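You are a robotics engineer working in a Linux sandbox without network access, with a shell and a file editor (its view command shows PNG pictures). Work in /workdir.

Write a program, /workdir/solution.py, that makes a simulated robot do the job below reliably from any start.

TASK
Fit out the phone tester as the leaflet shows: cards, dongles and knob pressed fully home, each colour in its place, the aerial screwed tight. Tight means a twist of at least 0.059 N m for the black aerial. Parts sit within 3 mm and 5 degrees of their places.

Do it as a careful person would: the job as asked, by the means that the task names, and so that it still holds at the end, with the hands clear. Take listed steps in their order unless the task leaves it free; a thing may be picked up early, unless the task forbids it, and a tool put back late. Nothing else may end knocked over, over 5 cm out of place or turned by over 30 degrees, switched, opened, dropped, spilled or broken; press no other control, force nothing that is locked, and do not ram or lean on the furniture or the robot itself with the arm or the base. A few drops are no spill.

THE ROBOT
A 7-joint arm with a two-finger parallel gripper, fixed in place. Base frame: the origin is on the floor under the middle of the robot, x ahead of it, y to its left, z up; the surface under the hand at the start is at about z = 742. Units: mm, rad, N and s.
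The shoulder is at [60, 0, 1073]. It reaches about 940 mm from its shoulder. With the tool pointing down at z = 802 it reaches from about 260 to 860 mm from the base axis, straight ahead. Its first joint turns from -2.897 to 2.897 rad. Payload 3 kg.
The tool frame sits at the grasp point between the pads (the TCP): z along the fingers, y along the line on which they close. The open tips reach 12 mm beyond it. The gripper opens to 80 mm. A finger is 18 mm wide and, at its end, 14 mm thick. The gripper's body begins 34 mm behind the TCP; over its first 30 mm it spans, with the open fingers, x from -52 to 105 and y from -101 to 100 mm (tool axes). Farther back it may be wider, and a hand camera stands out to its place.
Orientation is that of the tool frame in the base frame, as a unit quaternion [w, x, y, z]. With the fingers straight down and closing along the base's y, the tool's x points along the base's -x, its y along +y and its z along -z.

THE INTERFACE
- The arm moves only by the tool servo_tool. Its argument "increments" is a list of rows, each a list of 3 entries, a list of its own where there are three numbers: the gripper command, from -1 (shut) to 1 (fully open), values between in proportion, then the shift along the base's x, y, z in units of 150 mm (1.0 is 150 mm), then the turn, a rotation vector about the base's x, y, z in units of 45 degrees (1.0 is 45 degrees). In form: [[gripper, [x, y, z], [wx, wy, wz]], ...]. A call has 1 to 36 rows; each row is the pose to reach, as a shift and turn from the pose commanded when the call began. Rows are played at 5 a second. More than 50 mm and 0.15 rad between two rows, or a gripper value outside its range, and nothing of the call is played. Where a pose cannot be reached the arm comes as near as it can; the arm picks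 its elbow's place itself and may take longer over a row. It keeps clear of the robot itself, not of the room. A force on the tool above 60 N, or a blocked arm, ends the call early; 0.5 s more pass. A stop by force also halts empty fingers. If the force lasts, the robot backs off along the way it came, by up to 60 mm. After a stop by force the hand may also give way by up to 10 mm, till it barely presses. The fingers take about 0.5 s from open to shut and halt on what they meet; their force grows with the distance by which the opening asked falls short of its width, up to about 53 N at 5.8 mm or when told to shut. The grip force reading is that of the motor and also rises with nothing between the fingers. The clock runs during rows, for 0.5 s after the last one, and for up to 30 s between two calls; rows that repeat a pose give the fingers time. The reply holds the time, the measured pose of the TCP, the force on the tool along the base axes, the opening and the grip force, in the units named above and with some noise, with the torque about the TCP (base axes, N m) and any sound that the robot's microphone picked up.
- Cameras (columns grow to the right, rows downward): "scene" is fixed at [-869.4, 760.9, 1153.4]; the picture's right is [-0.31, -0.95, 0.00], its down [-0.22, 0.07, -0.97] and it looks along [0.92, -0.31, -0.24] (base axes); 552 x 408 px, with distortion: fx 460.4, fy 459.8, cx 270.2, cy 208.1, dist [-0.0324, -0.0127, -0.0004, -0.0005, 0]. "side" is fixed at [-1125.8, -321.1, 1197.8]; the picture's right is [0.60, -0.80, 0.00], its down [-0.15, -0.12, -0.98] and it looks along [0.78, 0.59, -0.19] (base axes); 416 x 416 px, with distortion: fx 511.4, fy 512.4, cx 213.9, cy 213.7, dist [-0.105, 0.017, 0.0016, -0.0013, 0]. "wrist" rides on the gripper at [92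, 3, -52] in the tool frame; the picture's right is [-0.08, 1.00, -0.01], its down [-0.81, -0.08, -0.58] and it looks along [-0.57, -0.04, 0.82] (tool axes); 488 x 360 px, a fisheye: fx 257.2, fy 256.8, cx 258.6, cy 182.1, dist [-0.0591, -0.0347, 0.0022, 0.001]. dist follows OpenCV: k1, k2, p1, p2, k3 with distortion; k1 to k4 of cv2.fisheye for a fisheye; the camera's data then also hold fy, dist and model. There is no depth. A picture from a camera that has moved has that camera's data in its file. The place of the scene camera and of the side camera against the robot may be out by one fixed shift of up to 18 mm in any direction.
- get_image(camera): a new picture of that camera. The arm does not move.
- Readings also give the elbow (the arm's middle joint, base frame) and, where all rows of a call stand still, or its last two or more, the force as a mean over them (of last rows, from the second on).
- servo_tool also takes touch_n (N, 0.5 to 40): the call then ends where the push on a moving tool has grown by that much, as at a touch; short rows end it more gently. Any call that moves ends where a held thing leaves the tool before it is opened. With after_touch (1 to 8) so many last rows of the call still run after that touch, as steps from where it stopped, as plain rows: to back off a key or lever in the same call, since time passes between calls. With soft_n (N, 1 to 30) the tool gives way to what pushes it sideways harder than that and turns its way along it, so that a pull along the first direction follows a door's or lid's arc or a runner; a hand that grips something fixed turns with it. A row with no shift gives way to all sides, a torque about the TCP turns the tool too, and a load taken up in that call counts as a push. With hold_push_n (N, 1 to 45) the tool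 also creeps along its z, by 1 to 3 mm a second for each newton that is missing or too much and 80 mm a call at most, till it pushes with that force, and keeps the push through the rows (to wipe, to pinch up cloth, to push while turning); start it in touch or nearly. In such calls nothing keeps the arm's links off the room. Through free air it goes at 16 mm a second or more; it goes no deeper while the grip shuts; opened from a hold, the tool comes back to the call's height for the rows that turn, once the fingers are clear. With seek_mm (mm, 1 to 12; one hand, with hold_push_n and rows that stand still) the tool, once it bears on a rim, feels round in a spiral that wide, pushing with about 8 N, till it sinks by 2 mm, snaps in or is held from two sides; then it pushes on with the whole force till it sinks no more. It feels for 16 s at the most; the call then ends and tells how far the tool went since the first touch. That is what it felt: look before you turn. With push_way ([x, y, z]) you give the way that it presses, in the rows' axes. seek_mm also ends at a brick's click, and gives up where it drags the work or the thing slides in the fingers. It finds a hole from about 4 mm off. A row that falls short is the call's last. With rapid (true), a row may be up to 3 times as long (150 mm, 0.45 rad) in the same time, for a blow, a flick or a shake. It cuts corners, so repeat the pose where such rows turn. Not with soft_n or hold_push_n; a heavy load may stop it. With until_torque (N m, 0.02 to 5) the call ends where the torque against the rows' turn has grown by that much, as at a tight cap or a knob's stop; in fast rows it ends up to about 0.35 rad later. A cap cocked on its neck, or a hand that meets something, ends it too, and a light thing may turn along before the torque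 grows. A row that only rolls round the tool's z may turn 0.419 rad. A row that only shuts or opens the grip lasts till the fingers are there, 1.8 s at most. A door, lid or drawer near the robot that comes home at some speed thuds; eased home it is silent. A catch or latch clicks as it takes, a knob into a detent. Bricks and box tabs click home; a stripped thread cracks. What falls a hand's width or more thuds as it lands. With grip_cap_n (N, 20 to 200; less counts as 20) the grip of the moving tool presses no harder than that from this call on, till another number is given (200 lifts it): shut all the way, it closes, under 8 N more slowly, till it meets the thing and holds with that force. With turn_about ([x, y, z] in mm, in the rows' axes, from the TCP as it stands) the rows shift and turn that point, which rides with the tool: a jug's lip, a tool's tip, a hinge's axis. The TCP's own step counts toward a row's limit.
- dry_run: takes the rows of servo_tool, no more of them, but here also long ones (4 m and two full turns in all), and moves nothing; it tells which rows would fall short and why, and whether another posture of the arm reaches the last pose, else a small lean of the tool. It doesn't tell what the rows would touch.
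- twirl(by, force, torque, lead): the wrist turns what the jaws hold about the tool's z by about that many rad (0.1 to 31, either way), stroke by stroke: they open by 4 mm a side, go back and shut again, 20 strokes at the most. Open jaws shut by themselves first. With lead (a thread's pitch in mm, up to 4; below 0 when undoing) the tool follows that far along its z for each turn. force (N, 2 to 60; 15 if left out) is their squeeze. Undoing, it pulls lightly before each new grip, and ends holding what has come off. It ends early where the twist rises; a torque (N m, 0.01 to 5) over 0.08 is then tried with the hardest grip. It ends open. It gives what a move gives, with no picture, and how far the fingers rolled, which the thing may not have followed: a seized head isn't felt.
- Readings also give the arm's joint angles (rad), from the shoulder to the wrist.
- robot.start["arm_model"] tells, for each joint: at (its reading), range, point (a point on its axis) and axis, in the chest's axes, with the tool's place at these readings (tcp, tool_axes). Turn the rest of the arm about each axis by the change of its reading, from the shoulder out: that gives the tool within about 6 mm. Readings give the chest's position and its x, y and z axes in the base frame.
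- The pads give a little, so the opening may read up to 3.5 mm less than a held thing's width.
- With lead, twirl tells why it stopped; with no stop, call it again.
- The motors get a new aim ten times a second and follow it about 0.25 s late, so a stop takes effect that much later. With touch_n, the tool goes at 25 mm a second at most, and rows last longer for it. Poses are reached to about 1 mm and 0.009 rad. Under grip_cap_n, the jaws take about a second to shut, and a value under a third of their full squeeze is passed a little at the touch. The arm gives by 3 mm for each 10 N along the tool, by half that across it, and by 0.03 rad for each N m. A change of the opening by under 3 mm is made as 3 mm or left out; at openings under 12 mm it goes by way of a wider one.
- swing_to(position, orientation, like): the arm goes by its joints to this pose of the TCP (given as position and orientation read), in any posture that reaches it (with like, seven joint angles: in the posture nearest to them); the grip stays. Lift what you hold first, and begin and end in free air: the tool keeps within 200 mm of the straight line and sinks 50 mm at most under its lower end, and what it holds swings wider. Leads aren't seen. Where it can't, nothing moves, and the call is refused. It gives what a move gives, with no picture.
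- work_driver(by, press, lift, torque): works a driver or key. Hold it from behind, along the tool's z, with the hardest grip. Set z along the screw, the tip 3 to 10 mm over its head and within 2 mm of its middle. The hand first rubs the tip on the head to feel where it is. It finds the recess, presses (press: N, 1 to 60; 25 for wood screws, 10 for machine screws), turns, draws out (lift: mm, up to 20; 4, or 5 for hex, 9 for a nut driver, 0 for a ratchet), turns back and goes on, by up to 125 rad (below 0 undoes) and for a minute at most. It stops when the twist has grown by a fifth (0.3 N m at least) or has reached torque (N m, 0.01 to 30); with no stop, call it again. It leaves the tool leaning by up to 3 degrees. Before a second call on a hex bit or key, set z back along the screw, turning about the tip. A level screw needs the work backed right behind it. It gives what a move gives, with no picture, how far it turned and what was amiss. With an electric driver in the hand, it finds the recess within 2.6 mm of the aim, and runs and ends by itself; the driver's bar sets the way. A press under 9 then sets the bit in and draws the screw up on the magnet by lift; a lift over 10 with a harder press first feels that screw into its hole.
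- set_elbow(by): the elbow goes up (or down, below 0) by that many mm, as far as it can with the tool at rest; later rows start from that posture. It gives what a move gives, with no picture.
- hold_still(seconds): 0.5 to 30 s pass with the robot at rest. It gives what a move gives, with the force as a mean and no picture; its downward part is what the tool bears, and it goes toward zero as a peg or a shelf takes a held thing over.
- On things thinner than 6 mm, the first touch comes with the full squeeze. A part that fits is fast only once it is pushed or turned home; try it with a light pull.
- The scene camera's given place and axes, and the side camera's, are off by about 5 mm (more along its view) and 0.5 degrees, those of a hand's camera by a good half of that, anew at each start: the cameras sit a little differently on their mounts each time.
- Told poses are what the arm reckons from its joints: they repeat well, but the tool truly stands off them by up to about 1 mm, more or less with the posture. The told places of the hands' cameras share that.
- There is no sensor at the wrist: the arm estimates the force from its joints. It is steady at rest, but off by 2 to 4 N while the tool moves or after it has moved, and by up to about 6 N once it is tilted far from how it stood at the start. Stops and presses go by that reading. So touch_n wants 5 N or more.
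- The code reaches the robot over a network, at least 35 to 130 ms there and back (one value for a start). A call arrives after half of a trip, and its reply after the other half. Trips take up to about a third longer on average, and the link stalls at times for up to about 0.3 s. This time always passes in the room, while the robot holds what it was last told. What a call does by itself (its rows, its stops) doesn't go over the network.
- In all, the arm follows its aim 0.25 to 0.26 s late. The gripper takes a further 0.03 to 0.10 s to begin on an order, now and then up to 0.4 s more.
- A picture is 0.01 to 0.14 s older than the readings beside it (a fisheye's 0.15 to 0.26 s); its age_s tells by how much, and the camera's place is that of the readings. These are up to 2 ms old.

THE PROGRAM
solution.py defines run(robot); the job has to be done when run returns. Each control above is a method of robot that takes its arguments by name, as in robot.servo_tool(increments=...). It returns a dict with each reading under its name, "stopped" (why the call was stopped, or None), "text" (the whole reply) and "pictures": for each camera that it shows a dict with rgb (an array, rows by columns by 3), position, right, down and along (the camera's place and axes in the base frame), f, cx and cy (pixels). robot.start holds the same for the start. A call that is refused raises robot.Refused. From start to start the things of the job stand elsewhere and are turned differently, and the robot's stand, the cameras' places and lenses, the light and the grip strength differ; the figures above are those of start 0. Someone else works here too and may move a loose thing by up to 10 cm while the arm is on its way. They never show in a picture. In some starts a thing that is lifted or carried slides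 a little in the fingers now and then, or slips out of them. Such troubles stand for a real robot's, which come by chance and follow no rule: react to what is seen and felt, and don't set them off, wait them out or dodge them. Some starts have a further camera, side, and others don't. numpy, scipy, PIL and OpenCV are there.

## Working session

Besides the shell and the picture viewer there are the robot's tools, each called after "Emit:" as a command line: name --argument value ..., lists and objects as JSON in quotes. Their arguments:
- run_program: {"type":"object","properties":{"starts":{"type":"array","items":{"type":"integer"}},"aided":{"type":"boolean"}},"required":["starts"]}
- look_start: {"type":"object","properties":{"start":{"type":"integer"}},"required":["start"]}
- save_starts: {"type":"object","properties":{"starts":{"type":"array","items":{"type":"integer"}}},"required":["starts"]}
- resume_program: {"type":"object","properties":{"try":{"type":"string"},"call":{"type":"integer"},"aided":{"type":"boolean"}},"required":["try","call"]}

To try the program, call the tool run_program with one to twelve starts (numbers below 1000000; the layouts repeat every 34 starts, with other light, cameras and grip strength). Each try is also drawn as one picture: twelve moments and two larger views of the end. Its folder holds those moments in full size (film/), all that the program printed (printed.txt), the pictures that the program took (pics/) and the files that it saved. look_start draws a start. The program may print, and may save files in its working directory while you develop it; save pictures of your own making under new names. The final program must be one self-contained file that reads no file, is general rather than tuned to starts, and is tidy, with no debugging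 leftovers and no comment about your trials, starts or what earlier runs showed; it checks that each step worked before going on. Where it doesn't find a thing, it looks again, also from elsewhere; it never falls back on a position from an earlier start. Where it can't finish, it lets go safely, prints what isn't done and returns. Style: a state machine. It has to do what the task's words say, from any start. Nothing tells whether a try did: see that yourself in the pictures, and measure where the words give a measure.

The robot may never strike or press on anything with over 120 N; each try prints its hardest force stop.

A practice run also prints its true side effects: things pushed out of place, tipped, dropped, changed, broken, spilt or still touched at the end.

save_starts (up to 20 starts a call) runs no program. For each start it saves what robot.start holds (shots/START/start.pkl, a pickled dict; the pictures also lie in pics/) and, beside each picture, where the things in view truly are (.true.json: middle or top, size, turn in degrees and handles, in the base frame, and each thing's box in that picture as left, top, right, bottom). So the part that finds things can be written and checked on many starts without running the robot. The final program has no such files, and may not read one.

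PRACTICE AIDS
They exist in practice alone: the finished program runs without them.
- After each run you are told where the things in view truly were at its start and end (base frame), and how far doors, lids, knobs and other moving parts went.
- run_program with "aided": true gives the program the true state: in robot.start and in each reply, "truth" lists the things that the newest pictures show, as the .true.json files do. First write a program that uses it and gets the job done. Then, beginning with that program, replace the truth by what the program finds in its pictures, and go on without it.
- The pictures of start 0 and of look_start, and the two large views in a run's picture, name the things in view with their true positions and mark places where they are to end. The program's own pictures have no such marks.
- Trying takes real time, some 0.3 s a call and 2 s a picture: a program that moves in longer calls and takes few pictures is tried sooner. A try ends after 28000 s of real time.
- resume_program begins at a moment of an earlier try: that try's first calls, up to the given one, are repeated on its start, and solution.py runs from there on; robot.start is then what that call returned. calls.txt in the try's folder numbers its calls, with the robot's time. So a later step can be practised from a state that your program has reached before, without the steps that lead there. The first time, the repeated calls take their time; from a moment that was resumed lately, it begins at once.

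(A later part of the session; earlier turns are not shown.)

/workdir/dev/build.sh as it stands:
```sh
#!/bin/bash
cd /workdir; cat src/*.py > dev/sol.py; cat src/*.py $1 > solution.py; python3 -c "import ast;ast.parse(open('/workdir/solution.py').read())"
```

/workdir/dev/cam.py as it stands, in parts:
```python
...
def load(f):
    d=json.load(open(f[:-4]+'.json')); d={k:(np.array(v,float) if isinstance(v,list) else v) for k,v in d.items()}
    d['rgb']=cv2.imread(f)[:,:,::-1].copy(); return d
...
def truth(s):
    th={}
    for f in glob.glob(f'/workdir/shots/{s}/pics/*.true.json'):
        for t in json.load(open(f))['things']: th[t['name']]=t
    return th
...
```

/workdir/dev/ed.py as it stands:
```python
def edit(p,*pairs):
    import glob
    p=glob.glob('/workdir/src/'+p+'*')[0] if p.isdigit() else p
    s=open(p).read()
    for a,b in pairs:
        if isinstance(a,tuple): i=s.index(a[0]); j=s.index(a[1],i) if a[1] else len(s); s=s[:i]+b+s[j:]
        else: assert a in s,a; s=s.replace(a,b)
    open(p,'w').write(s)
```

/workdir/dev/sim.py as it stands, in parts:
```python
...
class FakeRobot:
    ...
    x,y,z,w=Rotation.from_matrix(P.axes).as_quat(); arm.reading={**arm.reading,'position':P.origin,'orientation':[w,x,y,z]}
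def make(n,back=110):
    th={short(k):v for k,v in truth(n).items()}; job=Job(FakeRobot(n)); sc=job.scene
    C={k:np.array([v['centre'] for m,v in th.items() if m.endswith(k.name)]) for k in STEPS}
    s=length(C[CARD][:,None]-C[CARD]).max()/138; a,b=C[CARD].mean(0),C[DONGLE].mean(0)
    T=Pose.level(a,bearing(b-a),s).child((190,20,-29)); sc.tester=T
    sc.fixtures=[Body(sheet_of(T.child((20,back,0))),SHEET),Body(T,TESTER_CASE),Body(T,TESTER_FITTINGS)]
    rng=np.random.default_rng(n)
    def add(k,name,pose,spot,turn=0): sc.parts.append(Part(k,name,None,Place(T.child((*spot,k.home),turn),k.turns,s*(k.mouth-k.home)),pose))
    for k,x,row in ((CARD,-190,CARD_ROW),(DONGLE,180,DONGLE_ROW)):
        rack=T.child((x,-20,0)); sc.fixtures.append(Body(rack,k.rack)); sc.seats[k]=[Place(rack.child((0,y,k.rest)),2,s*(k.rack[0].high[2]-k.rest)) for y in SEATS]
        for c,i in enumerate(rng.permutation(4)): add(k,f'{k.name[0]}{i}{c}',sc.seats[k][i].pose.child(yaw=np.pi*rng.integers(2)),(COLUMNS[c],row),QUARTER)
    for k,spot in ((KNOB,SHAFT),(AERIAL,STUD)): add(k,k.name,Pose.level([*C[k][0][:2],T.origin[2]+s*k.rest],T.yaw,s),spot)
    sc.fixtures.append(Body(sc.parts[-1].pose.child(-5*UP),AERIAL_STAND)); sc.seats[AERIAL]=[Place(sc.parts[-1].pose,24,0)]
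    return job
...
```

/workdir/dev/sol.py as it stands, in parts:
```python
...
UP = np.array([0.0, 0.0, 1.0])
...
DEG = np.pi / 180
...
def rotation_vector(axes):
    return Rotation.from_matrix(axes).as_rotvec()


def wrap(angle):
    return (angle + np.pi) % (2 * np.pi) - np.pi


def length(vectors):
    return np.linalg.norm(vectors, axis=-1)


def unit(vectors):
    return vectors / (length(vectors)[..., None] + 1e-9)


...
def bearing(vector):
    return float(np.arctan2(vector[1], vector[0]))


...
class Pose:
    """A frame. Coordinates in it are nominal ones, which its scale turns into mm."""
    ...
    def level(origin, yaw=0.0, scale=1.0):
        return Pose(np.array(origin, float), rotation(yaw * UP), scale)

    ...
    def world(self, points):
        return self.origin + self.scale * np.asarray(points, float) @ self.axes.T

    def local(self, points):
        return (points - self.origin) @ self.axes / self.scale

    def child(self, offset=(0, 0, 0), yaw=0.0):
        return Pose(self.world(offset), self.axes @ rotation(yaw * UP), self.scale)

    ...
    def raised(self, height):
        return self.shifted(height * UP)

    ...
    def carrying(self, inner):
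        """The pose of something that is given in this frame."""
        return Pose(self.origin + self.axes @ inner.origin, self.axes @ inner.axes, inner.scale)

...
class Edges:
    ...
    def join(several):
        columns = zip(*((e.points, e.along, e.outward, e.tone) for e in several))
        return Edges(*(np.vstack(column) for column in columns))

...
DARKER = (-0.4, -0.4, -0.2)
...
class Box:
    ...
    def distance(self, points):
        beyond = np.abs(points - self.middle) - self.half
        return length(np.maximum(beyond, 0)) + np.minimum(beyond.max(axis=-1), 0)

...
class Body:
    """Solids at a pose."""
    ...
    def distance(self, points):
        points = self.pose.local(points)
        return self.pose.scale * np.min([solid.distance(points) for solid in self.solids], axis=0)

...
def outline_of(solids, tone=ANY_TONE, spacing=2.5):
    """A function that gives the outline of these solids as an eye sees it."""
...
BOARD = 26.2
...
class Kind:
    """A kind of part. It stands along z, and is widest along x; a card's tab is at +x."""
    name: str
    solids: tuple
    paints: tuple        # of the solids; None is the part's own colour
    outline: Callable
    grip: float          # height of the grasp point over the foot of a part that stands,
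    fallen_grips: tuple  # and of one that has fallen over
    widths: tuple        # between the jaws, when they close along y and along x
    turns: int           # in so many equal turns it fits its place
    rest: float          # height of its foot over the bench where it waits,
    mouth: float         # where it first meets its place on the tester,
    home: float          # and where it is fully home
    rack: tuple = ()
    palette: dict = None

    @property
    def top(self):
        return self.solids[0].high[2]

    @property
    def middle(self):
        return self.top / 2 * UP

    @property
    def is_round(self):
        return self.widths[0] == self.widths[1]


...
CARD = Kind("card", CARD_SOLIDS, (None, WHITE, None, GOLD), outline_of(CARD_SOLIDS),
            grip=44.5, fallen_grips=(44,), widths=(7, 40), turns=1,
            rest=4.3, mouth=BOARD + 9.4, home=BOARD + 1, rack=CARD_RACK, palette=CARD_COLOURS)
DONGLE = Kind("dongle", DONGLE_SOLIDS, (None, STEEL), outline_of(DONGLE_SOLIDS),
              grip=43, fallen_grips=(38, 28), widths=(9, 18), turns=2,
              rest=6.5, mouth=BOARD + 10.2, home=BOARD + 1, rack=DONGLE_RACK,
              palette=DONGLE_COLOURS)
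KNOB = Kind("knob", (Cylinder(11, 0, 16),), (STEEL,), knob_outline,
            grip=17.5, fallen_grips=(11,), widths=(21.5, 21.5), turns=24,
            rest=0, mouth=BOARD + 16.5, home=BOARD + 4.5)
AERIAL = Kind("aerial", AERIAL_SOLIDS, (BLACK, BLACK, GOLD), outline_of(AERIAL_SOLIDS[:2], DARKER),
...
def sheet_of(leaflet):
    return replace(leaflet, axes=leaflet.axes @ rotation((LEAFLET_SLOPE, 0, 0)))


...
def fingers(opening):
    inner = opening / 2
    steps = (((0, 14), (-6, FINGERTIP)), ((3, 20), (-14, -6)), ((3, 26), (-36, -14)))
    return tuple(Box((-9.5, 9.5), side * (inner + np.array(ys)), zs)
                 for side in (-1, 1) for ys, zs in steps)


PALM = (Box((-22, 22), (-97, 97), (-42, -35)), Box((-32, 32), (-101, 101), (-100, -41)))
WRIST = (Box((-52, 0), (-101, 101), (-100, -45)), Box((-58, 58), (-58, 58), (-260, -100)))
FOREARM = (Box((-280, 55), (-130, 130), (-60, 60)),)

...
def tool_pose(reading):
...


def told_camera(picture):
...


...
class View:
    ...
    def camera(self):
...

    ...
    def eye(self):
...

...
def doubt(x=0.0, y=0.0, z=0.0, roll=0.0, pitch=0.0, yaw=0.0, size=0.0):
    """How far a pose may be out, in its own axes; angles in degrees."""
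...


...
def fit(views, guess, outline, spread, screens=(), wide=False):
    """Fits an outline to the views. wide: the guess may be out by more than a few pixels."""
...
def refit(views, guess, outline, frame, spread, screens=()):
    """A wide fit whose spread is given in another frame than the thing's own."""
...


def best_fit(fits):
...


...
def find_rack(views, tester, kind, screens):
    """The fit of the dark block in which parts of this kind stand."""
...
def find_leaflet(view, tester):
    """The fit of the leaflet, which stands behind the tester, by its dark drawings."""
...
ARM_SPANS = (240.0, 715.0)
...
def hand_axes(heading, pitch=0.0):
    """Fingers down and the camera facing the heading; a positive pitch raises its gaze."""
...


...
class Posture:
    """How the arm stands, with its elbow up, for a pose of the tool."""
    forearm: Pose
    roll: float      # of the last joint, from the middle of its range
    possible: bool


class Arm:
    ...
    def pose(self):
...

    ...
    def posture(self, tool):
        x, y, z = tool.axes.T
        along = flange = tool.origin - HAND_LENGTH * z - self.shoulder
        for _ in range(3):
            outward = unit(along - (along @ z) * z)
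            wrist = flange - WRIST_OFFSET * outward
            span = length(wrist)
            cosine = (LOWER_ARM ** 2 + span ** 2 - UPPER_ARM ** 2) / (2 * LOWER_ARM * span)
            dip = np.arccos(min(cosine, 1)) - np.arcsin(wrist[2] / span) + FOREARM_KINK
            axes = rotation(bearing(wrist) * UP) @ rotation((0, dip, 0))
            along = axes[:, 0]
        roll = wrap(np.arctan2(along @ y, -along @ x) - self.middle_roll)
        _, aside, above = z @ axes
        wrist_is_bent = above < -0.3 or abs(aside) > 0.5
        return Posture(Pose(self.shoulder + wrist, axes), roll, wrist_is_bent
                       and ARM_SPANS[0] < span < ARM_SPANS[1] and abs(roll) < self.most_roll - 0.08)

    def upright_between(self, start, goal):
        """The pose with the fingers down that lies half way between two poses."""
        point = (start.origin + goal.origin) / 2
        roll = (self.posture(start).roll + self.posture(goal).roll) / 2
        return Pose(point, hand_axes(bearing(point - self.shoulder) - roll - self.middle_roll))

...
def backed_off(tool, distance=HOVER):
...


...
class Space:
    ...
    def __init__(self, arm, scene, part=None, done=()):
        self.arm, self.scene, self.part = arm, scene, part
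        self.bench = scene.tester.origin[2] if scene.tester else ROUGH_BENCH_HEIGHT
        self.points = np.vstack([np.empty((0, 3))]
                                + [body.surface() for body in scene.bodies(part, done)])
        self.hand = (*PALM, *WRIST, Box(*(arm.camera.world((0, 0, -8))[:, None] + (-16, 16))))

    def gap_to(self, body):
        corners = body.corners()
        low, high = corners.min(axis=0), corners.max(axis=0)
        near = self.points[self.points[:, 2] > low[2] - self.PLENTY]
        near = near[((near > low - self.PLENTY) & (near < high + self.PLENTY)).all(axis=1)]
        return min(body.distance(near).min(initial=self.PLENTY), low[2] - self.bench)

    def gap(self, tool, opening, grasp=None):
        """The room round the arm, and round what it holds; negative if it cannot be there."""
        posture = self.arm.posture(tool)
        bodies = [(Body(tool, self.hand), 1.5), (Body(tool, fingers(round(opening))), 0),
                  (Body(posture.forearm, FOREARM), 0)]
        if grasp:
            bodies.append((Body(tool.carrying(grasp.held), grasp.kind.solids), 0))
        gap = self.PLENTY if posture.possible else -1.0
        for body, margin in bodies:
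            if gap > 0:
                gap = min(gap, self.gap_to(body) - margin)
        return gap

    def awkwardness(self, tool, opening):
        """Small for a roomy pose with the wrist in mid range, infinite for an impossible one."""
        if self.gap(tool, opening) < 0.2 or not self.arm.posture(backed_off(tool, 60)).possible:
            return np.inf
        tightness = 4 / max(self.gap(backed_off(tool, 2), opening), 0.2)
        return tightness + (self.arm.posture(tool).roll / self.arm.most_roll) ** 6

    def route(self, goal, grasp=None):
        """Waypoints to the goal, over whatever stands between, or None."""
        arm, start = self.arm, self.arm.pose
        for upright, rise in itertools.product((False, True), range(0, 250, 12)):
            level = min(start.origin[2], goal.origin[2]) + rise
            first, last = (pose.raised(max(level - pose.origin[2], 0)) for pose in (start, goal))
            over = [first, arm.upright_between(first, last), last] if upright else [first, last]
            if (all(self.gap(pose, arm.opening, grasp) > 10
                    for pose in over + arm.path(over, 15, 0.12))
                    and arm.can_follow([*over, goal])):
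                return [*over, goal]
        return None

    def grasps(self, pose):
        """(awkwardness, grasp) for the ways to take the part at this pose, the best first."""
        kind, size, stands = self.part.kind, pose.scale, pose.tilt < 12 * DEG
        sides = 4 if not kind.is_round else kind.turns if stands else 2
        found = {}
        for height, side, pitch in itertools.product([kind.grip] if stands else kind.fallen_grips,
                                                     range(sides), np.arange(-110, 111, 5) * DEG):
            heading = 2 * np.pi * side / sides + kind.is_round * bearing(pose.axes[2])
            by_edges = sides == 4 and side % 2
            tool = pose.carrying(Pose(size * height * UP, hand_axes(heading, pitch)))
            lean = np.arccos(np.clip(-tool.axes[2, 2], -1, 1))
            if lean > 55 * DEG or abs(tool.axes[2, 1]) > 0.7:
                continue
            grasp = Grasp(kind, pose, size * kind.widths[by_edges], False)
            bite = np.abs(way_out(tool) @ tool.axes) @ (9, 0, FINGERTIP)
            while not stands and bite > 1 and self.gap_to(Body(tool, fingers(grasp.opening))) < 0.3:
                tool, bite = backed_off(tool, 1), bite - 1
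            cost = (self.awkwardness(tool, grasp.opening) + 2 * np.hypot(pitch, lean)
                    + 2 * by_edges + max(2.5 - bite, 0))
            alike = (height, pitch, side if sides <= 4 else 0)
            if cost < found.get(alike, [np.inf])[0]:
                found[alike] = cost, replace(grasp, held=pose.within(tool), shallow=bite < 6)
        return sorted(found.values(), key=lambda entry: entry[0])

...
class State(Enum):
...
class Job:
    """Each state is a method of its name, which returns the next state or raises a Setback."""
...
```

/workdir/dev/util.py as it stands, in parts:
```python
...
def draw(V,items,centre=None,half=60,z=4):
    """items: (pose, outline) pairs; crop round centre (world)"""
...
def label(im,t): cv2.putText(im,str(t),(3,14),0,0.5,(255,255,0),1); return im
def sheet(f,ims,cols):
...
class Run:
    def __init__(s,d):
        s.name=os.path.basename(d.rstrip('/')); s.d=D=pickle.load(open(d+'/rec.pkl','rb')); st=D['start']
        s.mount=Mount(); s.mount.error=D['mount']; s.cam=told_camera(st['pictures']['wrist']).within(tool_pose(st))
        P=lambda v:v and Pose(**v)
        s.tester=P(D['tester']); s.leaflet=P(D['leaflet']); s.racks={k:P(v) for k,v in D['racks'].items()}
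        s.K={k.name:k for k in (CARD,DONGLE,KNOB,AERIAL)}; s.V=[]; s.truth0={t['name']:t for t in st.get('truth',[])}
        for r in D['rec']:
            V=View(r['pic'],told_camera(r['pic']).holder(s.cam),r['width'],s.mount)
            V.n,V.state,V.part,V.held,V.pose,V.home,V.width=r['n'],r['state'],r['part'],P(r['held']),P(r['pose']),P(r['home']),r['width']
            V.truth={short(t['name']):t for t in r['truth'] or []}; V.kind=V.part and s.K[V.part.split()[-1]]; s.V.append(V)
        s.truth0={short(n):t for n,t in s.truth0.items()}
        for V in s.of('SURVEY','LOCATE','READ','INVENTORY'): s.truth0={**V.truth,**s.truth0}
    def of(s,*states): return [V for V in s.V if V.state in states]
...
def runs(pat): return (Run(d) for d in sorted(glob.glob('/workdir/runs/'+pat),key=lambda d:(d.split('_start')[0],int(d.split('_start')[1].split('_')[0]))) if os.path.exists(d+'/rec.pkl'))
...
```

```bash
cd /workdir/dev; python3 - <<'E'
from ed import edit
edit('50',("    possible: bool\n","    slack: float     # from the arm's limits: positive with a margin, -1 at them\n"),
(("        wrist_is_bent = above","    def upright_between"),'''        slack = min(span - ARM_SPANS[0], (ARM_SPANS[1] - span) / 4, (self.most_roll - abs(roll)) / 0.08 - 1,
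                    max(-0.3 - above, abs(aside) - 0.5) / 0.1)
        return Posture(Pose(self.shoulder + wrist, axes), roll, slack)

'''))
edit('60',("def gap(self, tool, opening, grasp=None):","def gap(self, tool, opening, grasp=None, slack=0.0):"),
("if posture.possible else","if posture.slack > slack else"),
("not self.arm.posture(backed_off(tool, 60)).possible:","self.arm.posture(tool.raised(80)).slack < -0.5:"),
("self.gap(pose, arm.opening, grasp) > 10","self.gap(pose, arm.opening, grasp, -1) > 10"))
edit('sim.py',("sheet_of(T.child((20,back,0)))","sheet_of(T.child((20,max(back,T.local(C[KNOB][0])[1]+45),0)))"))
E
./build.sh dev/tail.py; cat > t20.py <<'E'
from sim import *
for n in range(34):
    j=make(n); T=j.scene.tester; k=j.scene.parts[8]; L=[v for m,v in truth(n).items() if 'leaf' in m]
    R=glob.glob(f'../runs/016_start{n}'); L=R and Run(R[0]); 
    if L: f=best_fit(find_leaflet(V,L.tester) for V in L.V[:2]); L=(L.tester.local(f.pose.origin).round()[:2],round(wrap(f.pose.yaw-L.tester.yaw)/DEG))
    print(n,'knob',T.local(k.pose.origin).round()[:2],round(length((k.pose.origin-j.arm.shoulder)[:2])),'shoulder',T.local(j.arm.shoulder).round()[:2],L or '')
E
python3 t20.py
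```

```text
0 knob [-198. -183.] 499 shoulder [-265. -666.] (array([ 77., 170.]), -2)
1 knob [ 158. -175.] 665 shoulder [-250. -663.] (array([117., 131.]), -3)
2 knob [-94.  83.] 756 shoulder [-261. -687.] (array([ 70., 179.]), -17)
3 knob [ 267. -116.] 680 shoulder [-261. -608.] (array([-23., 178.]), 4)
4 knob [-73.  83.] 734 shoulder [ 114. -639.] (array([  6., 196.]), 13)
5 knob [ -30. -164.] 462 shoulder [-249. -563.] (array([192., 220.]), 12)
6 knob [ 150. -134.] 651 shoulder [-184. -675.] 
7 knob [260.  27.] 884 shoulder [-365. -641.] (array([-23., 190.]), -15)
8 knob [ 142. -173.] 649 shoulder [-326. -601.] 
9 knob [ 52. 111.] 831 shoulder [-309. -629.] (array([ 41., 197.]), -5)
10 knob [155.  79.] 807 shoulder [-236. -649.] 
11 knob [-134. -174.] 418 shoulder [-367. -532.] 
12 knob [137.  53.] 782 shoulder [-380. -523.] 
13 knob [-138. -190.] 571 shoulder [ 365. -459.] (array([ 63., 182.]), 12)
14 knob [-172.   95.] 739 shoulder [-319. -610.] 
15 knob [ 184. -172.] 659 shoulder [-321. -653.] 
16 knob [  23. -183.] 514 shoulder [-204. -661.] 
17 knob [ 194. -164.] 584 shoulder [-211. -633.] 
18 knob [  88. -155.] 630 shoulder [-285. -638.] 
19 knob [-205.  153.] 758 shoulder [-225. -619.] 
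20 knob [  60. -194.] 487 shoulder [-224. -586.] (array([ 32., 103.]), -9)
21 knob [255. -15.] 798 shoulder [-394. -574.] 
22 knob [ -35. -133.] 571 shoulder [-262. -607.] (array([-37., 152.]), 0)
23 knob [ 76. -79.] 715 shoulder [-283. -690.] (array([114., 172.]), 20)
24 knob [ 31. -90.] 577 shoulder [-219. -586.] 
25 knob [ 125. -100.] 612 shoulder [-259. -582.] 
26 knob [  14. -109.] 543 shoulder [-268. -610.] 
27 knob [ 80. -80.] 677 shoulder [-321. -605.] 
28 knob [148.  95.] 799 shoulder [-224. -661.] 
29 knob [ -73. -128.] 580 shoulder [-265. -680.] 
30 knob [275. -87.] 448 shoulder [ 197. -508.] 
31 knob [-257. -127.] 545 shoulder [-308. -664.] 
32 knob [ -73. -157.] 498 shoulder [-299. -611.] 
33 knob [ -69. -124.] 563 shoulder [-348. -642.] 
```

```bash
cd /workdir/dev; cat > t21.py <<'E'
from util import *
ims=[]
for n in range(34):
    st=pickle.load(open(f'/workdir/shots/{n}/start.pkl','rb')); P=tool_pose(st)
    for c in ('scene','side'):
        p=st['pictures'].get(c)
        if not p: continue
        C=told_camera(p); X=C.local(P.world((20,0,-60))); d=unit(P.local(C.origin)); u=X[:2]/X[2]*p['f']+(p['cx'],p['cy']); h=140*p['f']/X[2]
        if X[2]<0 or not(h<u[0]<p['rgb'].shape[1]-h and h*.5<u[1]<p['rgb'].shape[0]-h*.5): continue
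        k=170/h; M=np.float32([[k,0,170-k*u[0]],[0,k,170-k*u[1]]])
        ims.append((bearing(d),h,label(cv2.warpAffine(np.asarray(p['rgb'],np.uint8),M,(340,340),flags=cv2.INTER_CUBIC),f'{n} {c} {bearing(d)/DEG:.0f}')))
print(sorted((round(a/DEG),round(h)) for a,h,_ in ims))
pick=[min(ims,key=lambda e:abs(wrap(e[0]-a*DEG))-e[1]/400)[2] for a in (90,-90,135,-135)]
sheet('../v/a.png',pick,4)
E
python3 t21.py
```

```text
[(-173, 42), (-171, 34), (-166, 33), (-163, 42), (-162, 24), (-155, 37), (-146, 25), (-143, 33), (-136, 36), (-124, 26), (-123, 19), (-123, 33), (-109, 24), (-92, 45), (-81, 28), (-77, 45), (-77, 46), (-41, 33), (-40, 23), (-39, 58), (-34, 51), (-32, 62), (-28, 43), (-21, 42), (-21, 47), (-15, 45), (-14, 37), (-13, 37), (-12, 57), (-11, 39), (-8, 39), (-7, 56), (-2, 39), (-2, 46), (-1, 42), (3, 56), (4, 41), (5, 25), (8, 27), (8, 34), (12, 39), (13, 32), (15, 41), (18, 77), (22, 87), (31, 44), (32, 85), (37, 59), (54, 37), (60, 33), (62, 59), (63, 39), (72, 58), (79, 56), (87, 46), (94, 46), (109, 53), (120, 47), (135, 42), (142, 46), (147, 46), (149, 54), (154, 26), (158, 28), (158, 32), (158, 40), (169, 35)]
```

View /workdir/v/a.png

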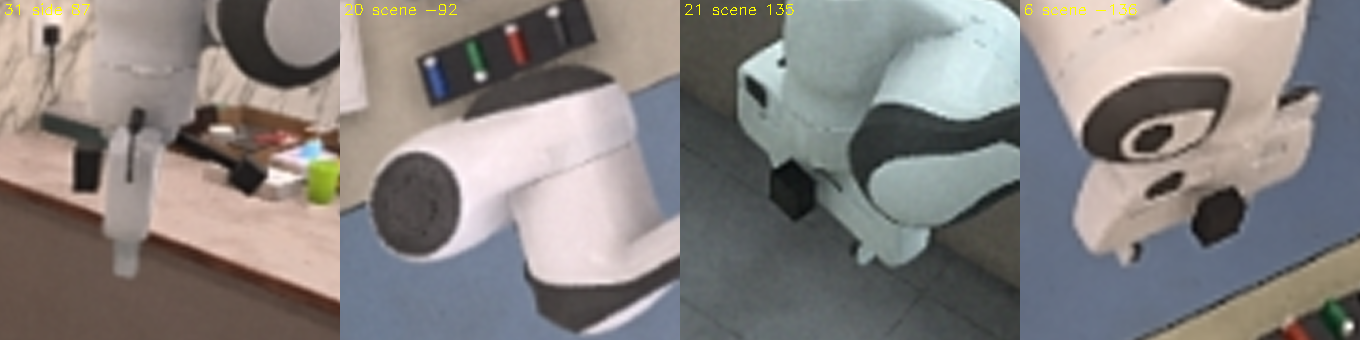

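```bash
cd /workdir/dev; python3 - <<'E'
from ed import edit
edit('20',(("PALM = (","FOREARM ="),'''PALM = (Box((-21, 21), (-97, 97), (-42, -35)), Box((-26, 26), (-101, 101), (-100, -41)))
HAND = (*PALM, Box((-52, 0), (-23, 23), (-90, -45)), Box((-72, 0), (-72, 72), (-130, -98)),
        Box((-55, 55), (-55, 55), (-260, -100)))
CAMERA_RADIUS = 18.0
'''),
("grip=17.5, fallen_grips=(11,)","grip=11, fallen_grips=(11,)"),("rest=0, mouth=BOARD + 16.5, home=BOARD + 4.5)","rest=0, mouth=BOARD + 16.5, home=BOARD + 4.5, inset=6.5)"),
("    rack: tuple = ()\n","    inset: float = 0.0   # how far beyond the TCP the grasp point lies\n    rack: tuple = ()\n"))
edit('60',("        self.hand = (*PALM, *WRIST, Box(*(arm.camera.world((0, 0, -8))[:, None] + (-16, 16))))\n","        self.camera = (Box(*(arm.camera.world((0, 0, -8))[:, None] + (0, 0))),)\n"),
('''[(Body(tool, self.hand), 1.5), (Body(tool, fingers(round(opening))), 0),
                  (Body(posture.forearm, FOREARM), 0)]''','''[(Body(tool, HAND), 1.5), (Body(tool, self.camera), CAMERA_RADIUS),
                  (Body(tool, fingers(round(opening))), 0), (Body(posture.forearm, FOREARM), 0)]'''),
(("    def gap_to(self, body):","    def gap(self"),'''    def gap_to(self, body, margin=0.0):
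        corners, reach = body.corners(), self.PLENTY + margin
        low, high = corners.min(axis=0), corners.max(axis=0)
        near = self.points[self.points[:, 2] > low[2] - reach]
        near = near[((near > low - reach) & (near < high + reach)).all(axis=1)]
        return min(body.distance(near).min(initial=reach), low[2] - self.bench) - margin

'''),("self.gap_to(body) - margin","self.gap_to(body, margin)"),
("hand_axes(heading, pitch)))\n            lean","hand_axes(heading, pitch))).child(-kind.inset * UP)\n            lean"),
("        return tightness + (self.arm.posture(tool).roll / self.arm.most_roll) ** 6","        posture = self.arm.posture(tool)\n        return tightness + (posture.roll / self.arm.most_roll) ** 6 + 0.5 * max(1 - posture.slack, 0)"))
edit('50',("715.0","716.5"),("(ARM_SPANS[1] - span) / 4","(ARM_SPANS[1] - span) / 3"),("max(-0.3 - above,","max(-0.25 - above,"))
edit('sim.py',("back=110","back=165"),("[1]+45","[1]+80"))
E
./build.sh dev/tail.py; cat > par.sh <<'E'
export OMP_NUM_THREADS=1 OPENBLAS_NUM_THREADS=1; (timeout 560 python3 $1 $2 $3 2 $4 > /tmp/a.txt 2>&1 &  timeout 560 python3 $1 $(($2+1)) $3 2 $4 > /tmp/b.txt 2>&1; wait); sort -n -s /tmp/a.txt /tmp/b.txt
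E
bash par.sh sim.py 0 34 | tr '\n' ';'
```

```text
0 d21:-15 d33:30E 24;1 d30:-40E d21:-20 lean0.5 24;2 17;3 23;4 15;5 18;6 d30:-25 20;7 knob:-45>rest d33:25E 13;8 d30:-30 23;9 d32:-30 knob:15 10;10 12;11 21;12 15;13 22;14 d33:25E 17;15 22;16 14;17 22;18 d31:25E 21;19 21;20 19;21 16;22 d20:-15 d32:30E 14;23 d32:-45E d23:20E lean4.0 13;24 knob:0>rest 19;25 21;26 15;27 d31:-30 14;28 14;29 d31:20E 17;30 21;31 d31:-40E d23:15E lean1.0 22;32 20;33 d31:15E 16;
```

```bash
cd /workdir
cat > dev/tail.py <<'E'


# ---- dev recorder (not part of the final program)
import pickle, traceback, time, builtins
DROP = {}
np.set_printoptions(precision=1, suppress=True, linewidth=200)
LOG, REC, JOB, SAID = [], [], [], []
KEYS = ('time_s','position','orientation','ft_force','moment','width','finger_force','joint angles','elbow','chest position','chest axes','text','pictures','truth','stopped','mean force',"joints allow a turn about the tool's z of")
def log(*a): LOG.append(' '.join(str(x) for x in a))
def print(*a): log('##', *a); SAID.append(' '.join(str(x) for x in a))
def solids_name(s): return next(k for k, v in globals().items() if v is s)
class Spy:
    def __init__(s, robot):
        s.robot, s.start, s.Refused, s.n, s.dropped = robot, robot.start, robot.Refused, 0, set()
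        s.rng = np.random.default_rng(int(np.asarray(robot.start['pictures']['wrist']['rgb']).sum()))
    def drop(s, kw):
        j = JOB[0]; rows = kw['increments']; s.dropped.add(j.part)
        if s.rng.uniform() >= DROP.get(j.part.kind.name, 0): return None
        k = int(len(rows) * s.rng.uniform() ** 1.5 * 0.85); g = 2 * (j.arm.opening + 12) / 80 - 1; log('## HARNESS DROP', k, len(rows))
        rows = rows[:k] + [[g, *r[1:]] for r in rows[k:k + 2]]; rows += [rows[-1]] * 2 + [[-1, *rows[-1][1:]]] * 3
        r = s.robot.servo_tool(increments=rows)
        return {**r, 'stopped': 'the held thing left the tool'}
    def __getattr__(s, name):
        def call(**kw):
            s.n += 1; j = JOB[0]; T = j.scene.tester
            r = name == 'servo_tool' and j.state is State.CARRY and j.part not in s.dropped and s.drop(kw) or getattr(s.robot, name)(**kw)
            tag = f"{s.n} {j.state.name} {j.part.name if j.part else ''} {name[:5]}"
            extra = {k: v for k, v in r.items() if k not in KEYS and not k.startswith('stopped')}
            if name == 'dry_run':
                if 'would fall short' in r: log(tag, str(extra)[:200])
                return r
            if name == 'get_image':
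                REC.append(dict(n=s.n, state=j.state.name, part=j.part.name if j.part else None, pic=r['pictures']['wrist'], width=j.arm.opening, truth=r.get('truth'),
                                held=j.grasp and vars(j.grasp.held), pose=j.part and vars(j.part.pose), home=j.part and vars(j.part.home.pose), paints=j.part and j.part.paints, visit=len(VISITS),
                                bodies=[(vars(b.pose), solids_name(b.solids)) for b in j.scene.bodies(j.part)],
                                parts=[(p.name, vars(p.pose), p.status.name) for p in j.scene.parts]))
                log(tag); return {k: v for k, v in r.items() if k != 'truth'}
            P = tool_pose(r); where = P.origin; A = np.eye(3)
            if T: A = T.axes; where = (P.origin - T.origin) @ A
            foot = '' if not j.holding else f"foot{(P.carrying(j.grasp.held).origin - j.place.pose.origin) @ A}"
            po = j.arm.posture(P)
            log(tag, ','.join(k for k in kw if k not in ('increments', 'camera')), 't', r['time_s'], where, foot, 'F', np.array(r.get('mean force', r['ft_force'])) @ A, 'w', r['width'],
                'q7 %.2f/%.2f el %d' % (r['joint angles'][6], po.roll - .785, po.forearm.local(r['elbow'])[1]), (r['stopped'] or '').split('; the commanded')[0], extra or '')
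            return {k: v for k, v in r.items() if k != 'truth'}
        return call
VISITS = []
def true_of(part):
    for r in REC[:-4:-1]:
        for t in r['truth'] or []:
            if all(w in t['name'] for w in part.name.split()): return t
def watch(name):
    f = getattr(Job, name)
    def g(j):
        VISITS.append(name); t = time.process_time(); held = j.grasp and j.grasp.held; nxt = f(j); p, T = j.part, j.scene.tester
        if name == 'choose' and nxt is State.PICK:
            h = j.grasp.held
            log('#> plan', p.name, 'pitch', round(np.arctan2(-h.axes[0, 2], -h.axes[2, 2]) / DEG), 'w', round(j.grasp.width), 'shallow' * int(j.grasp.shallow), 'home' if j.place is p.home else (T.local(j.place.pose.origin), round(j.place.pose.tilt / DEG)), 'cpu', round(time.process_time() - t))
        if name == 'carry' and j.grasp.held is not held: log('#> slid', p.name, j.grasp.held.origin - held.origin, rotation_vector(j.grasp.held.axes @ held.axes.T) / DEG)
        if name == 'find':
            tr = true_of(p); m = p.pose.world(p.kind.middle)
            log('#> found', p.name, T.local(m), 'tilt', round(p.pose.tilt / DEG), 'true', tr and ((m - tr['centre']), tr.get('tilt')), np.round(getattr(j, 'note', 0), 2).tolist())
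        return nxt
    setattr(Job, name, g)
for st in State:
    if st is not State.END: watch(st.name.lower())
def run(robot):
    job = Job(Spy(robot)); JOB.append(job); t = time.process_time(); gave = []
    try:
        job.run()
        while DROP and job.pending and len(gave) < 2:
            gave.append(job.part.name); job.scene.parts.remove(job.part); job.scene.fixtures.append(Body(job.part.pose, job.part.kind.solids)); job.state = State.CHOOSE; job.run()
    except Exception: e = traceback.format_exc(); log(e); builtins.print(job.state, job.part and job.part.name, e[-160:])
    builtins.print(len(SAID) - 1, 'setbacks;', gave or '', SAID[-1:])
    sc = job.scene; log('cpu', time.process_time() - t)
    pickle.dump(dict(start=robot.start, rec=REC, mount=job.arm.mount.error, tester=sc.tester and vars(sc.tester), leaflet=job.leaflet and vars(job.leaflet),
                     racks={k.name: vars(b.pose) for k in (CARD, DONGLE) for b in sc.fixtures if b.solids is k.rack}, parts=[(p.kind.name, p.name, vars(p.home.pose), vars(p.pose), p.status.name, p.paints) for p in sc.parts]), open('rec.pkl', 'wb'))
    open('log.txt', 'w').write('\n'.join(LOG) + '\n')
E
cd dev; python3 - <<'E'
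from ed import edit
edit('util.py',("; s.V.append(V)","; s.V.append(V)\n            V.paints,V.visit,V.parts=r.get('paints'),r.get('visit'),r.get('parts'); V.bodies=[Body(P(p),globals()[n]) for p,n in r.get('bodies',[])]"))
E
./build.sh dev/tail.py; python3 -m pyflakes sol.py 2>&1 | head
```

```text
python3.13: No module named pyflakes
```

Emit:
run_program --starts '[7,23,24,3]' --aided true

```text
start 7: the program ran to its end; ended at 67 s after 30 calls; force stops 0; side effects: none; picture: runs/019_start7/film.png
truly, at the start (base frame, mm): green test card middle [183.0, 633.0, 773.0], turned 94.0 degrees; red test card middle [180.0, 677.0, 773.0], turned -86.0 degrees; black test card middle [190.0, 544.0, 773.0], turned 94.0 degrees; blue test card middle [187.0, 589.0, 773.0], turned 94.0 degrees; yellow dongle middle [559.0, 571.0, 776.0], turned -86.0 degrees; orange dongle middle [552.0, 660.0, 776.0], turned 94.0 degrees; white dongle middle [556.0, 615.0, 776.0], turned -86.0 degrees; purple dongle middle [549.0, 705.0, 776.0], turned 94.0 degrees; black aerial middle [418.0, 507.0, 788.0], turned 4.0 degrees; silver knob middle [615.0, 688.0, 753.0], turned -29.0 degrees
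truly, at the end (base frame, mm): green test card middle [183.0, 633.0, 773.0], turned 94.0 degrees; red test card middle [180.0, 677.0, 773.0], turned -86.0 degrees; black test card middle [190.0, 544.0, 773.0], turned 94.0 degrees; blue test card middle [187.0, 589.0, 773.0], turned 94.0 degrees; yellow dongle middle [559.0, 571.0, 776.0], turned -86.0 degrees; orange dongle middle [552.0, 660.0, 776.0], turned 94.0 degrees; white dongle middle [556.0, 615.0, 776.0], turned -86.0 degrees; purple dongle middle [549.0, 705.0, 776.0], turned 94.0 degrees; black aerial middle [418.0, 507.0, 788.0], turned 4.0 degrees; silver knob middle [615.0, 688.0, 753.0], turned -29.0 degrees; tester leaflet middle [356.0, 930.0, 888.0], turned -11.0 degrees
State.PICK green card ds_name(s): return next(k for k, v in globals().items() if v is s)
                               ~~~~^^^^^^^^^^^^^^^^^^^^^^^^^^^^^^^^^^^^^^^^^^^
StopIteration

-1 setbacks;  []

start 23: the program ran to its end; ended at 67 s after 29 calls; force stops 0; side effects: none; picture: runs/019_start23/film.png
truly, at the start (base frame, mm): green test card middle [497.0, 554.0, 763.0], turned 59.0 degrees; red test card middle [450.0, 474.0, 763.0], turned 59.0 degrees; black test card middle [521.0, 594.0, 763.0], turned -121.0 degrees; blue test card middle [474.0, 515.0, 763.0], turned 59.0 degrees; yellow dongle middle [792.0, 326.0, 766.0], turned 59.0 degrees; orange dongle middle [816.0, 366.0, 766.0], turned 59.0 degrees; white dongle middle [839.0, 406.0, 766.0], turned -121.0 degrees; purple dongle middle [768.0, 286.0, 766.0], turned -121.0 degrees; black aerial middle [618.0, 317.0, 779.0], turned -31.0 degrees; silver knob middle [686.0, 346.0, 742.0], turned -81.0 degrees
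truly, at the end (base frame, mm): green test card middle [497.0, 554.0, 763.0], turned 59.0 degrees; red test card middle [450.0, 474.0, 763.0], turned 59.0 degrees; black test card middle [521.0, 594.0, 763.0], turned -121.0 degrees; blue test card middle [474.0, 515.0, 763.0], turned 59.0 degrees; yellow dongle middle [792.0, 326.0, 766.0], turned 59.0 degrees; orange dongle middle [816.0, 366.0, 766.0], turned 59.0 degrees; white dongle middle [839.0, 406.0, 766.0], turned -121.0 degrees; purple dongle middle [768.0, 286.0, 766.0], turned -121.0 degrees; black aerial middle [618.0, 317.0, 779.0], turned -31.0 degrees; silver knob middle [686.0, 346.0, 742.0], turned -81.0 degrees; tester leaflet middle [861.0, 640.0, 864.0], turned -11.0 degrees
State.PICK green card ds_name(s): return next(k for k, v in globals().items() if v is s)
                               ~~~~^^^^^^^^^^^^^^^^^^^^^^^^^^^^^^^^^^^^^^^^^^^
StopIteration

-1 setbacks;  []

start 24: the program ran to its end; ended at 298 s after 164 calls; force stops 0; side effects: none; picture: runs/019_start24/film.png
truly, at the start (base frame, mm): green test card middle [55.0, 566.0, 771.0], turned -86.0 degrees; red test card middle [49.0, 660.0, 771.0], turned 94.0 degrees; black test card middle [58.0, 517.0, 771.0], turned -86.0 degrees; blue test card middle [52.0, 612.0, 771.0], turned -86.0 degrees; yellow dongle middle [424.0, 588.0, 774.0], turned 94.0 degrees; purple dongle middle [418.0, 683.0, 774.0], turned 94.0 degrees; white dongle middle [421.0, 636.0, 774.0], turned -86.0 degrees; orange dongle middle [427.0, 541.0, 774.0], turned -86.0 degrees; black aerial middle [282.0, 474.0, 787.0], turned -2.0 degrees; silver knob middle [287.0, 531.0, 750.0], turned 27.0 degrees
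truly, at the end (base frame, mm): green test card middle [55.0, 566.0, 771.0], turned -86.0 degrees; red test card middle [49.0, 660.0, 771.0], turned 94.0 degrees; black test card middle [58.0, 517.0, 771.0], turned -86.0 degrees; blue test card middle [52.0, 612.0, 771.0], turned -86.0 degrees; yellow dongle middle [424.0, 588.0, 774.0], turned 94.0 degrees; purple dongle middle [418.0, 683.0, 774.0], turned 94.0 degrees; white dongle middle [421.0, 636.0, 774.0], turned -86.0 degrees; orange dongle middle [427.0, 541.0, 774.0], turned -86.0 degrees; black aerial middle [282.0, 474.0, 787.0], turned -2.0 degrees; silver knob middle [287.0, 531.0, 750.0], turned 27.0 degrees; tester leaflet middle [182.0, 872.0, 865.0], turned -4.0 degrees
State.PICK green card ds_name(s): return next(k for k, v in globals().items() if v is s)
                               ~~~~^^^^^^^^^^^^^^^^^^^^^^^^^^^^^^^^^^^^^^^^^^^
StopIteration

3 setbacks;  ['FIND knob: it was not found']

start 3: the program ran to its end; ended at 68 s after 30 calls; force stops 0; side effects: none; picture: runs/019_start3/film.png
truly, at the start (base frame, mm): green test card middle [109.0, 578.0, 764.0], turned 92.0 degrees; red test card middle [110.0, 535.0, 764.0], turned -88.0 degrees; black test card middle [108.0, 621.0, 764.0], turned -88.0 degrees; blue test card middle [112.0, 491.0, 764.0], turned -88.0 degrees; yellow dongle middle [477.0, 632.0, 766.0], turned 92.0 degrees; purple dongle middle [480.0, 546.0, 766.0], turned 92.0 degrees; white dongle middle [481.0, 503.0, 766.0], turned 92.0 degrees; orange dongle middle [479.0, 589.0, 766.0], turned 92.0 degrees; black aerial middle [338.0, 443.0, 778.0], turned 2.0 degrees; silver knob middle [543.0, 479.0, 745.0], turned 60.0 degrees
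truly, at the end (base frame, mm): green test card middle [109.0, 578.0, 764.0], turned 92.0 degrees; red test card middle [110.0, 535.0, 764.0], turned -88.0 degrees; black test card middle [108.0, 621.0, 764.0], turned -88.0 degrees; blue test card middle [112.0, 491.0, 764.0], turned -88.0 degrees; yellow dongle middle [477.0, 632.0, 766.0], turned 92.0 degrees; purple dongle middle [480.0, 546.0, 766.0], turned 92.0 degrees; white dongle middle [481.0, 503.0, 766.0], turned 92.0 degrees; orange dongle middle [479.0, 589.0, 766.0], turned 92.0 degrees; black aerial middle [338.0, 443.0, 778.0], turned 2.0 degrees; silver knob middle [543.0, 479.0, 745.0], turned 60.0 degrees; tester leaflet middle [263.0, 839.0, 861.0], turned 6.0 degrees
State.PICK green card ds_name(s): return next(k for k, v in globals().items() if v is s)
                               ~~~~^^^^^^^^^^^^^^^^^^^^^^^^^^^^^^^^^^^^^^^^^^^
StopIteration

-1 setbacks;  []
```

```bash
cd /workdir/dev; python3 - <<'E'
from ed import edit
edit('tail.py',("next(k for k, v in globals().items() if v is s)","next((k for k, v in globals().items() if v is s), 'KNOB.solids')"))
edit('util.py',("globals()[n]","eval(n)"))
E
grep -v get_i ../runs/019_start24/log.txt | cut -c1-200 | awk '/^#/ || /PICK/ || /set_e/ || NR<12' | head -50
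```

```text
3 SURVEY  servo  t 8.9 [  -1.5 -128.1  213.4]  F [-0.5  1.5 -0.1] w 80.0 q7 -0.73/-0.72 el 6  
6 SURVEY  servo  t 14.8 [-87.4 -72.5 230.2]  F [0.5 1.3 1.1] w 80.0 q7 -1.02/-0.94 el 26  
9 SURVEY  servo  t 17.6 [ 76.9 -12.3 133.4]  F [-0.3  2.3 -0.8] w 80.0 q7 -2.21/-2.13 el 29  
12 SURVEY  servo  t 21.6 [  2.4  16.1 129.5]  F [-1.2 -0.5  1.8] w 80.0 q7 -0.50/-0.27 el 72  
13 SURVEY  set_e by t 22.9 [  2.8  16.1 129.6]  F [-1.7  0.6  0.5] w 80.0 q7 -0.36/-0.27 el 29  {'out of reach, approached as far as the arm can': 'row 1'}
16 SURVEY  servo  t 26.6 [-28.8 -12.7 135.9]  F [-0.8  0.2  0.8] w 80.0 q7 0.71/0.90 el 55  
17 SURVEY  set_e by t 27.7 [-28.2 -12.3 135.9]  F [ 0.2 -0.7  1.1] w 80.0 q7 0.80/0.90 el 29  {'out of reach, approached as far as the arm can': 'row 1'}
20 SURVEY  servo  t 30.3 [ 87.  -72.6 230.1]  F [0.3 2.1 0.2] w 80.0 q7 0.25/0.31 el 20  
23 SURVEY  servo  t 33.4 [ -0.8 -70.5 279.2]  F [-0.8  0.6 -0.2] w 80.0 q7 -0.34/-0.33 el 4  
26 INVENTORY  servo  t 40.2 [ 55.5 106.3 186.6]  F [-1.1  0.8  0.4] w 80.0 q7 -0.29/-0.27 el 4  
## INVENTORY bench: a colour could not be seen
46 SURVEY  set_e by t 75.9 [-24.6 -18.7 134.9]  F [-0.   1.6 -0.9] w 80.0 q7 0.49/0.68 el 53  {'out of reach, approached as far as the arm can': 'row 1'}
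## INVENTORY bench: the cards' rack was not found
72 SURVEY  set_e by t 119.5 [  5.7  15.1 128.8]  F [-1.8  0.5  1.3] w 80.0 q7 -0.23/-0.11 el 36  {'out of reach, approached as far as the arm can': 'row 1'}
76 SURVEY  set_e by t 124.2 [-30.4  -7.3 136. ]  F [-0.6  1.2  0.1] w 80.0 q7 0.94/1.10 el 45  {'out of reach, approached as far as the arm can': 'row 1'}
#> plan knob pitch 0 w 22  (array([ -45., -120.,    0.]), 0) cpu 3
87 PICK knob servo  t 160.1 [ 41.6 110.2 186. ]  F [-0.6  1.   0.2] w 52.0 q7 -0.11/-0.04 el 19  
89 PICK knob servo  t 163.0 [ 38.8 -92.2  53.2]  F [-0.   2.9 -2.2] w 52.0 q7 -0.53/-0.45 el 18  
## PICK knob: it is not where it was
111 FIND knob set_e by t 193.9 [ 13.  -99.1 114.7]  F [1.1 1.1 0.4] w 80.0 q7 0.74/1.00 el 66  {'out of reach, approached as far as the arm can': 'row 1'}
127 FIND knob set_e by t 222.1 [ 183.6 -153.8  237. ]  F [-2.2  1.9 -0.8] w 80.0 q7 -1.02/-0.95 el 21  {'out of reach, approached as far as the arm can': 'row 1'}
## FIND knob: it was not found
159 FIND knob set_e by t 281.7 [ 60.8 -92.1 116. ]  F [0.9 1.1 0.2] w 80.0 q7 -1.82/-1.95 el -34  {'out of reach, approached as far as the arm can': 'row 1'}
#> found knob [ 39.  -88.5   8.1] tilt 103 true (array([ 0.4,  0.6, -0. ]), 0) [0.24, 0.57]
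#> plan green card pitch 0 w 7  home cpu 2
161 PICK green card servo  t 292.0 [ 60.9 -92.1 115.7]  F [-0.1  0.9  0.4] w 37.5 q7 -1.82/-1.95 el -35  
163 PICK green card servo  t 297.9 [-191.1  -44.2   85.8]  F [-0.2  1.5 -0.6] w 37.5 q7 1.41/1.52 el 26  
```

```bash
cd /workdir/dev; cat > t22.py <<'E'
from util import *
R=next(runs('019_start24')); S=R.of('SURVEY','INVENTORY')[:8]; T=R.tester; B=S[-1].bodies
f=find_rack(S,T,CARD,B); print(T.local(f.pose.origin),wrap(f.pose.yaw-T.yaw)/DEG,f.support)
g=fit(S,R.racks['card'],outline_of(CARD.rack,DARKER,5),doubt(2,2),B); print(g.support)
ims=[draw(V,[(f.pose,outline_of(CARD.rack))],z=1) for V in (S[0],S[1],S[6])]
V=R.of('PICK')[0]; f=refit([V],V.pose,KNOB.outline,Pose.level(V.pose.origin),doubt(1.5,1.5),V.bodies); print(f.support,f.pose.origin-V.pose.origin)
ims+=[draw(V,[(V.pose,KNOB.outline)],z=1)]+[draw(V,[],z=1) for V in R.of('FIND')[3:5]]
sheet('../v/a.png',ims,3)
E
python3 t22.py
```

```text
[ 219.58 -248.4     0.  ] -89.88808726878192 0.6268656716417911
0.9389671361502347
0.0 [0. 0. 0.]
```

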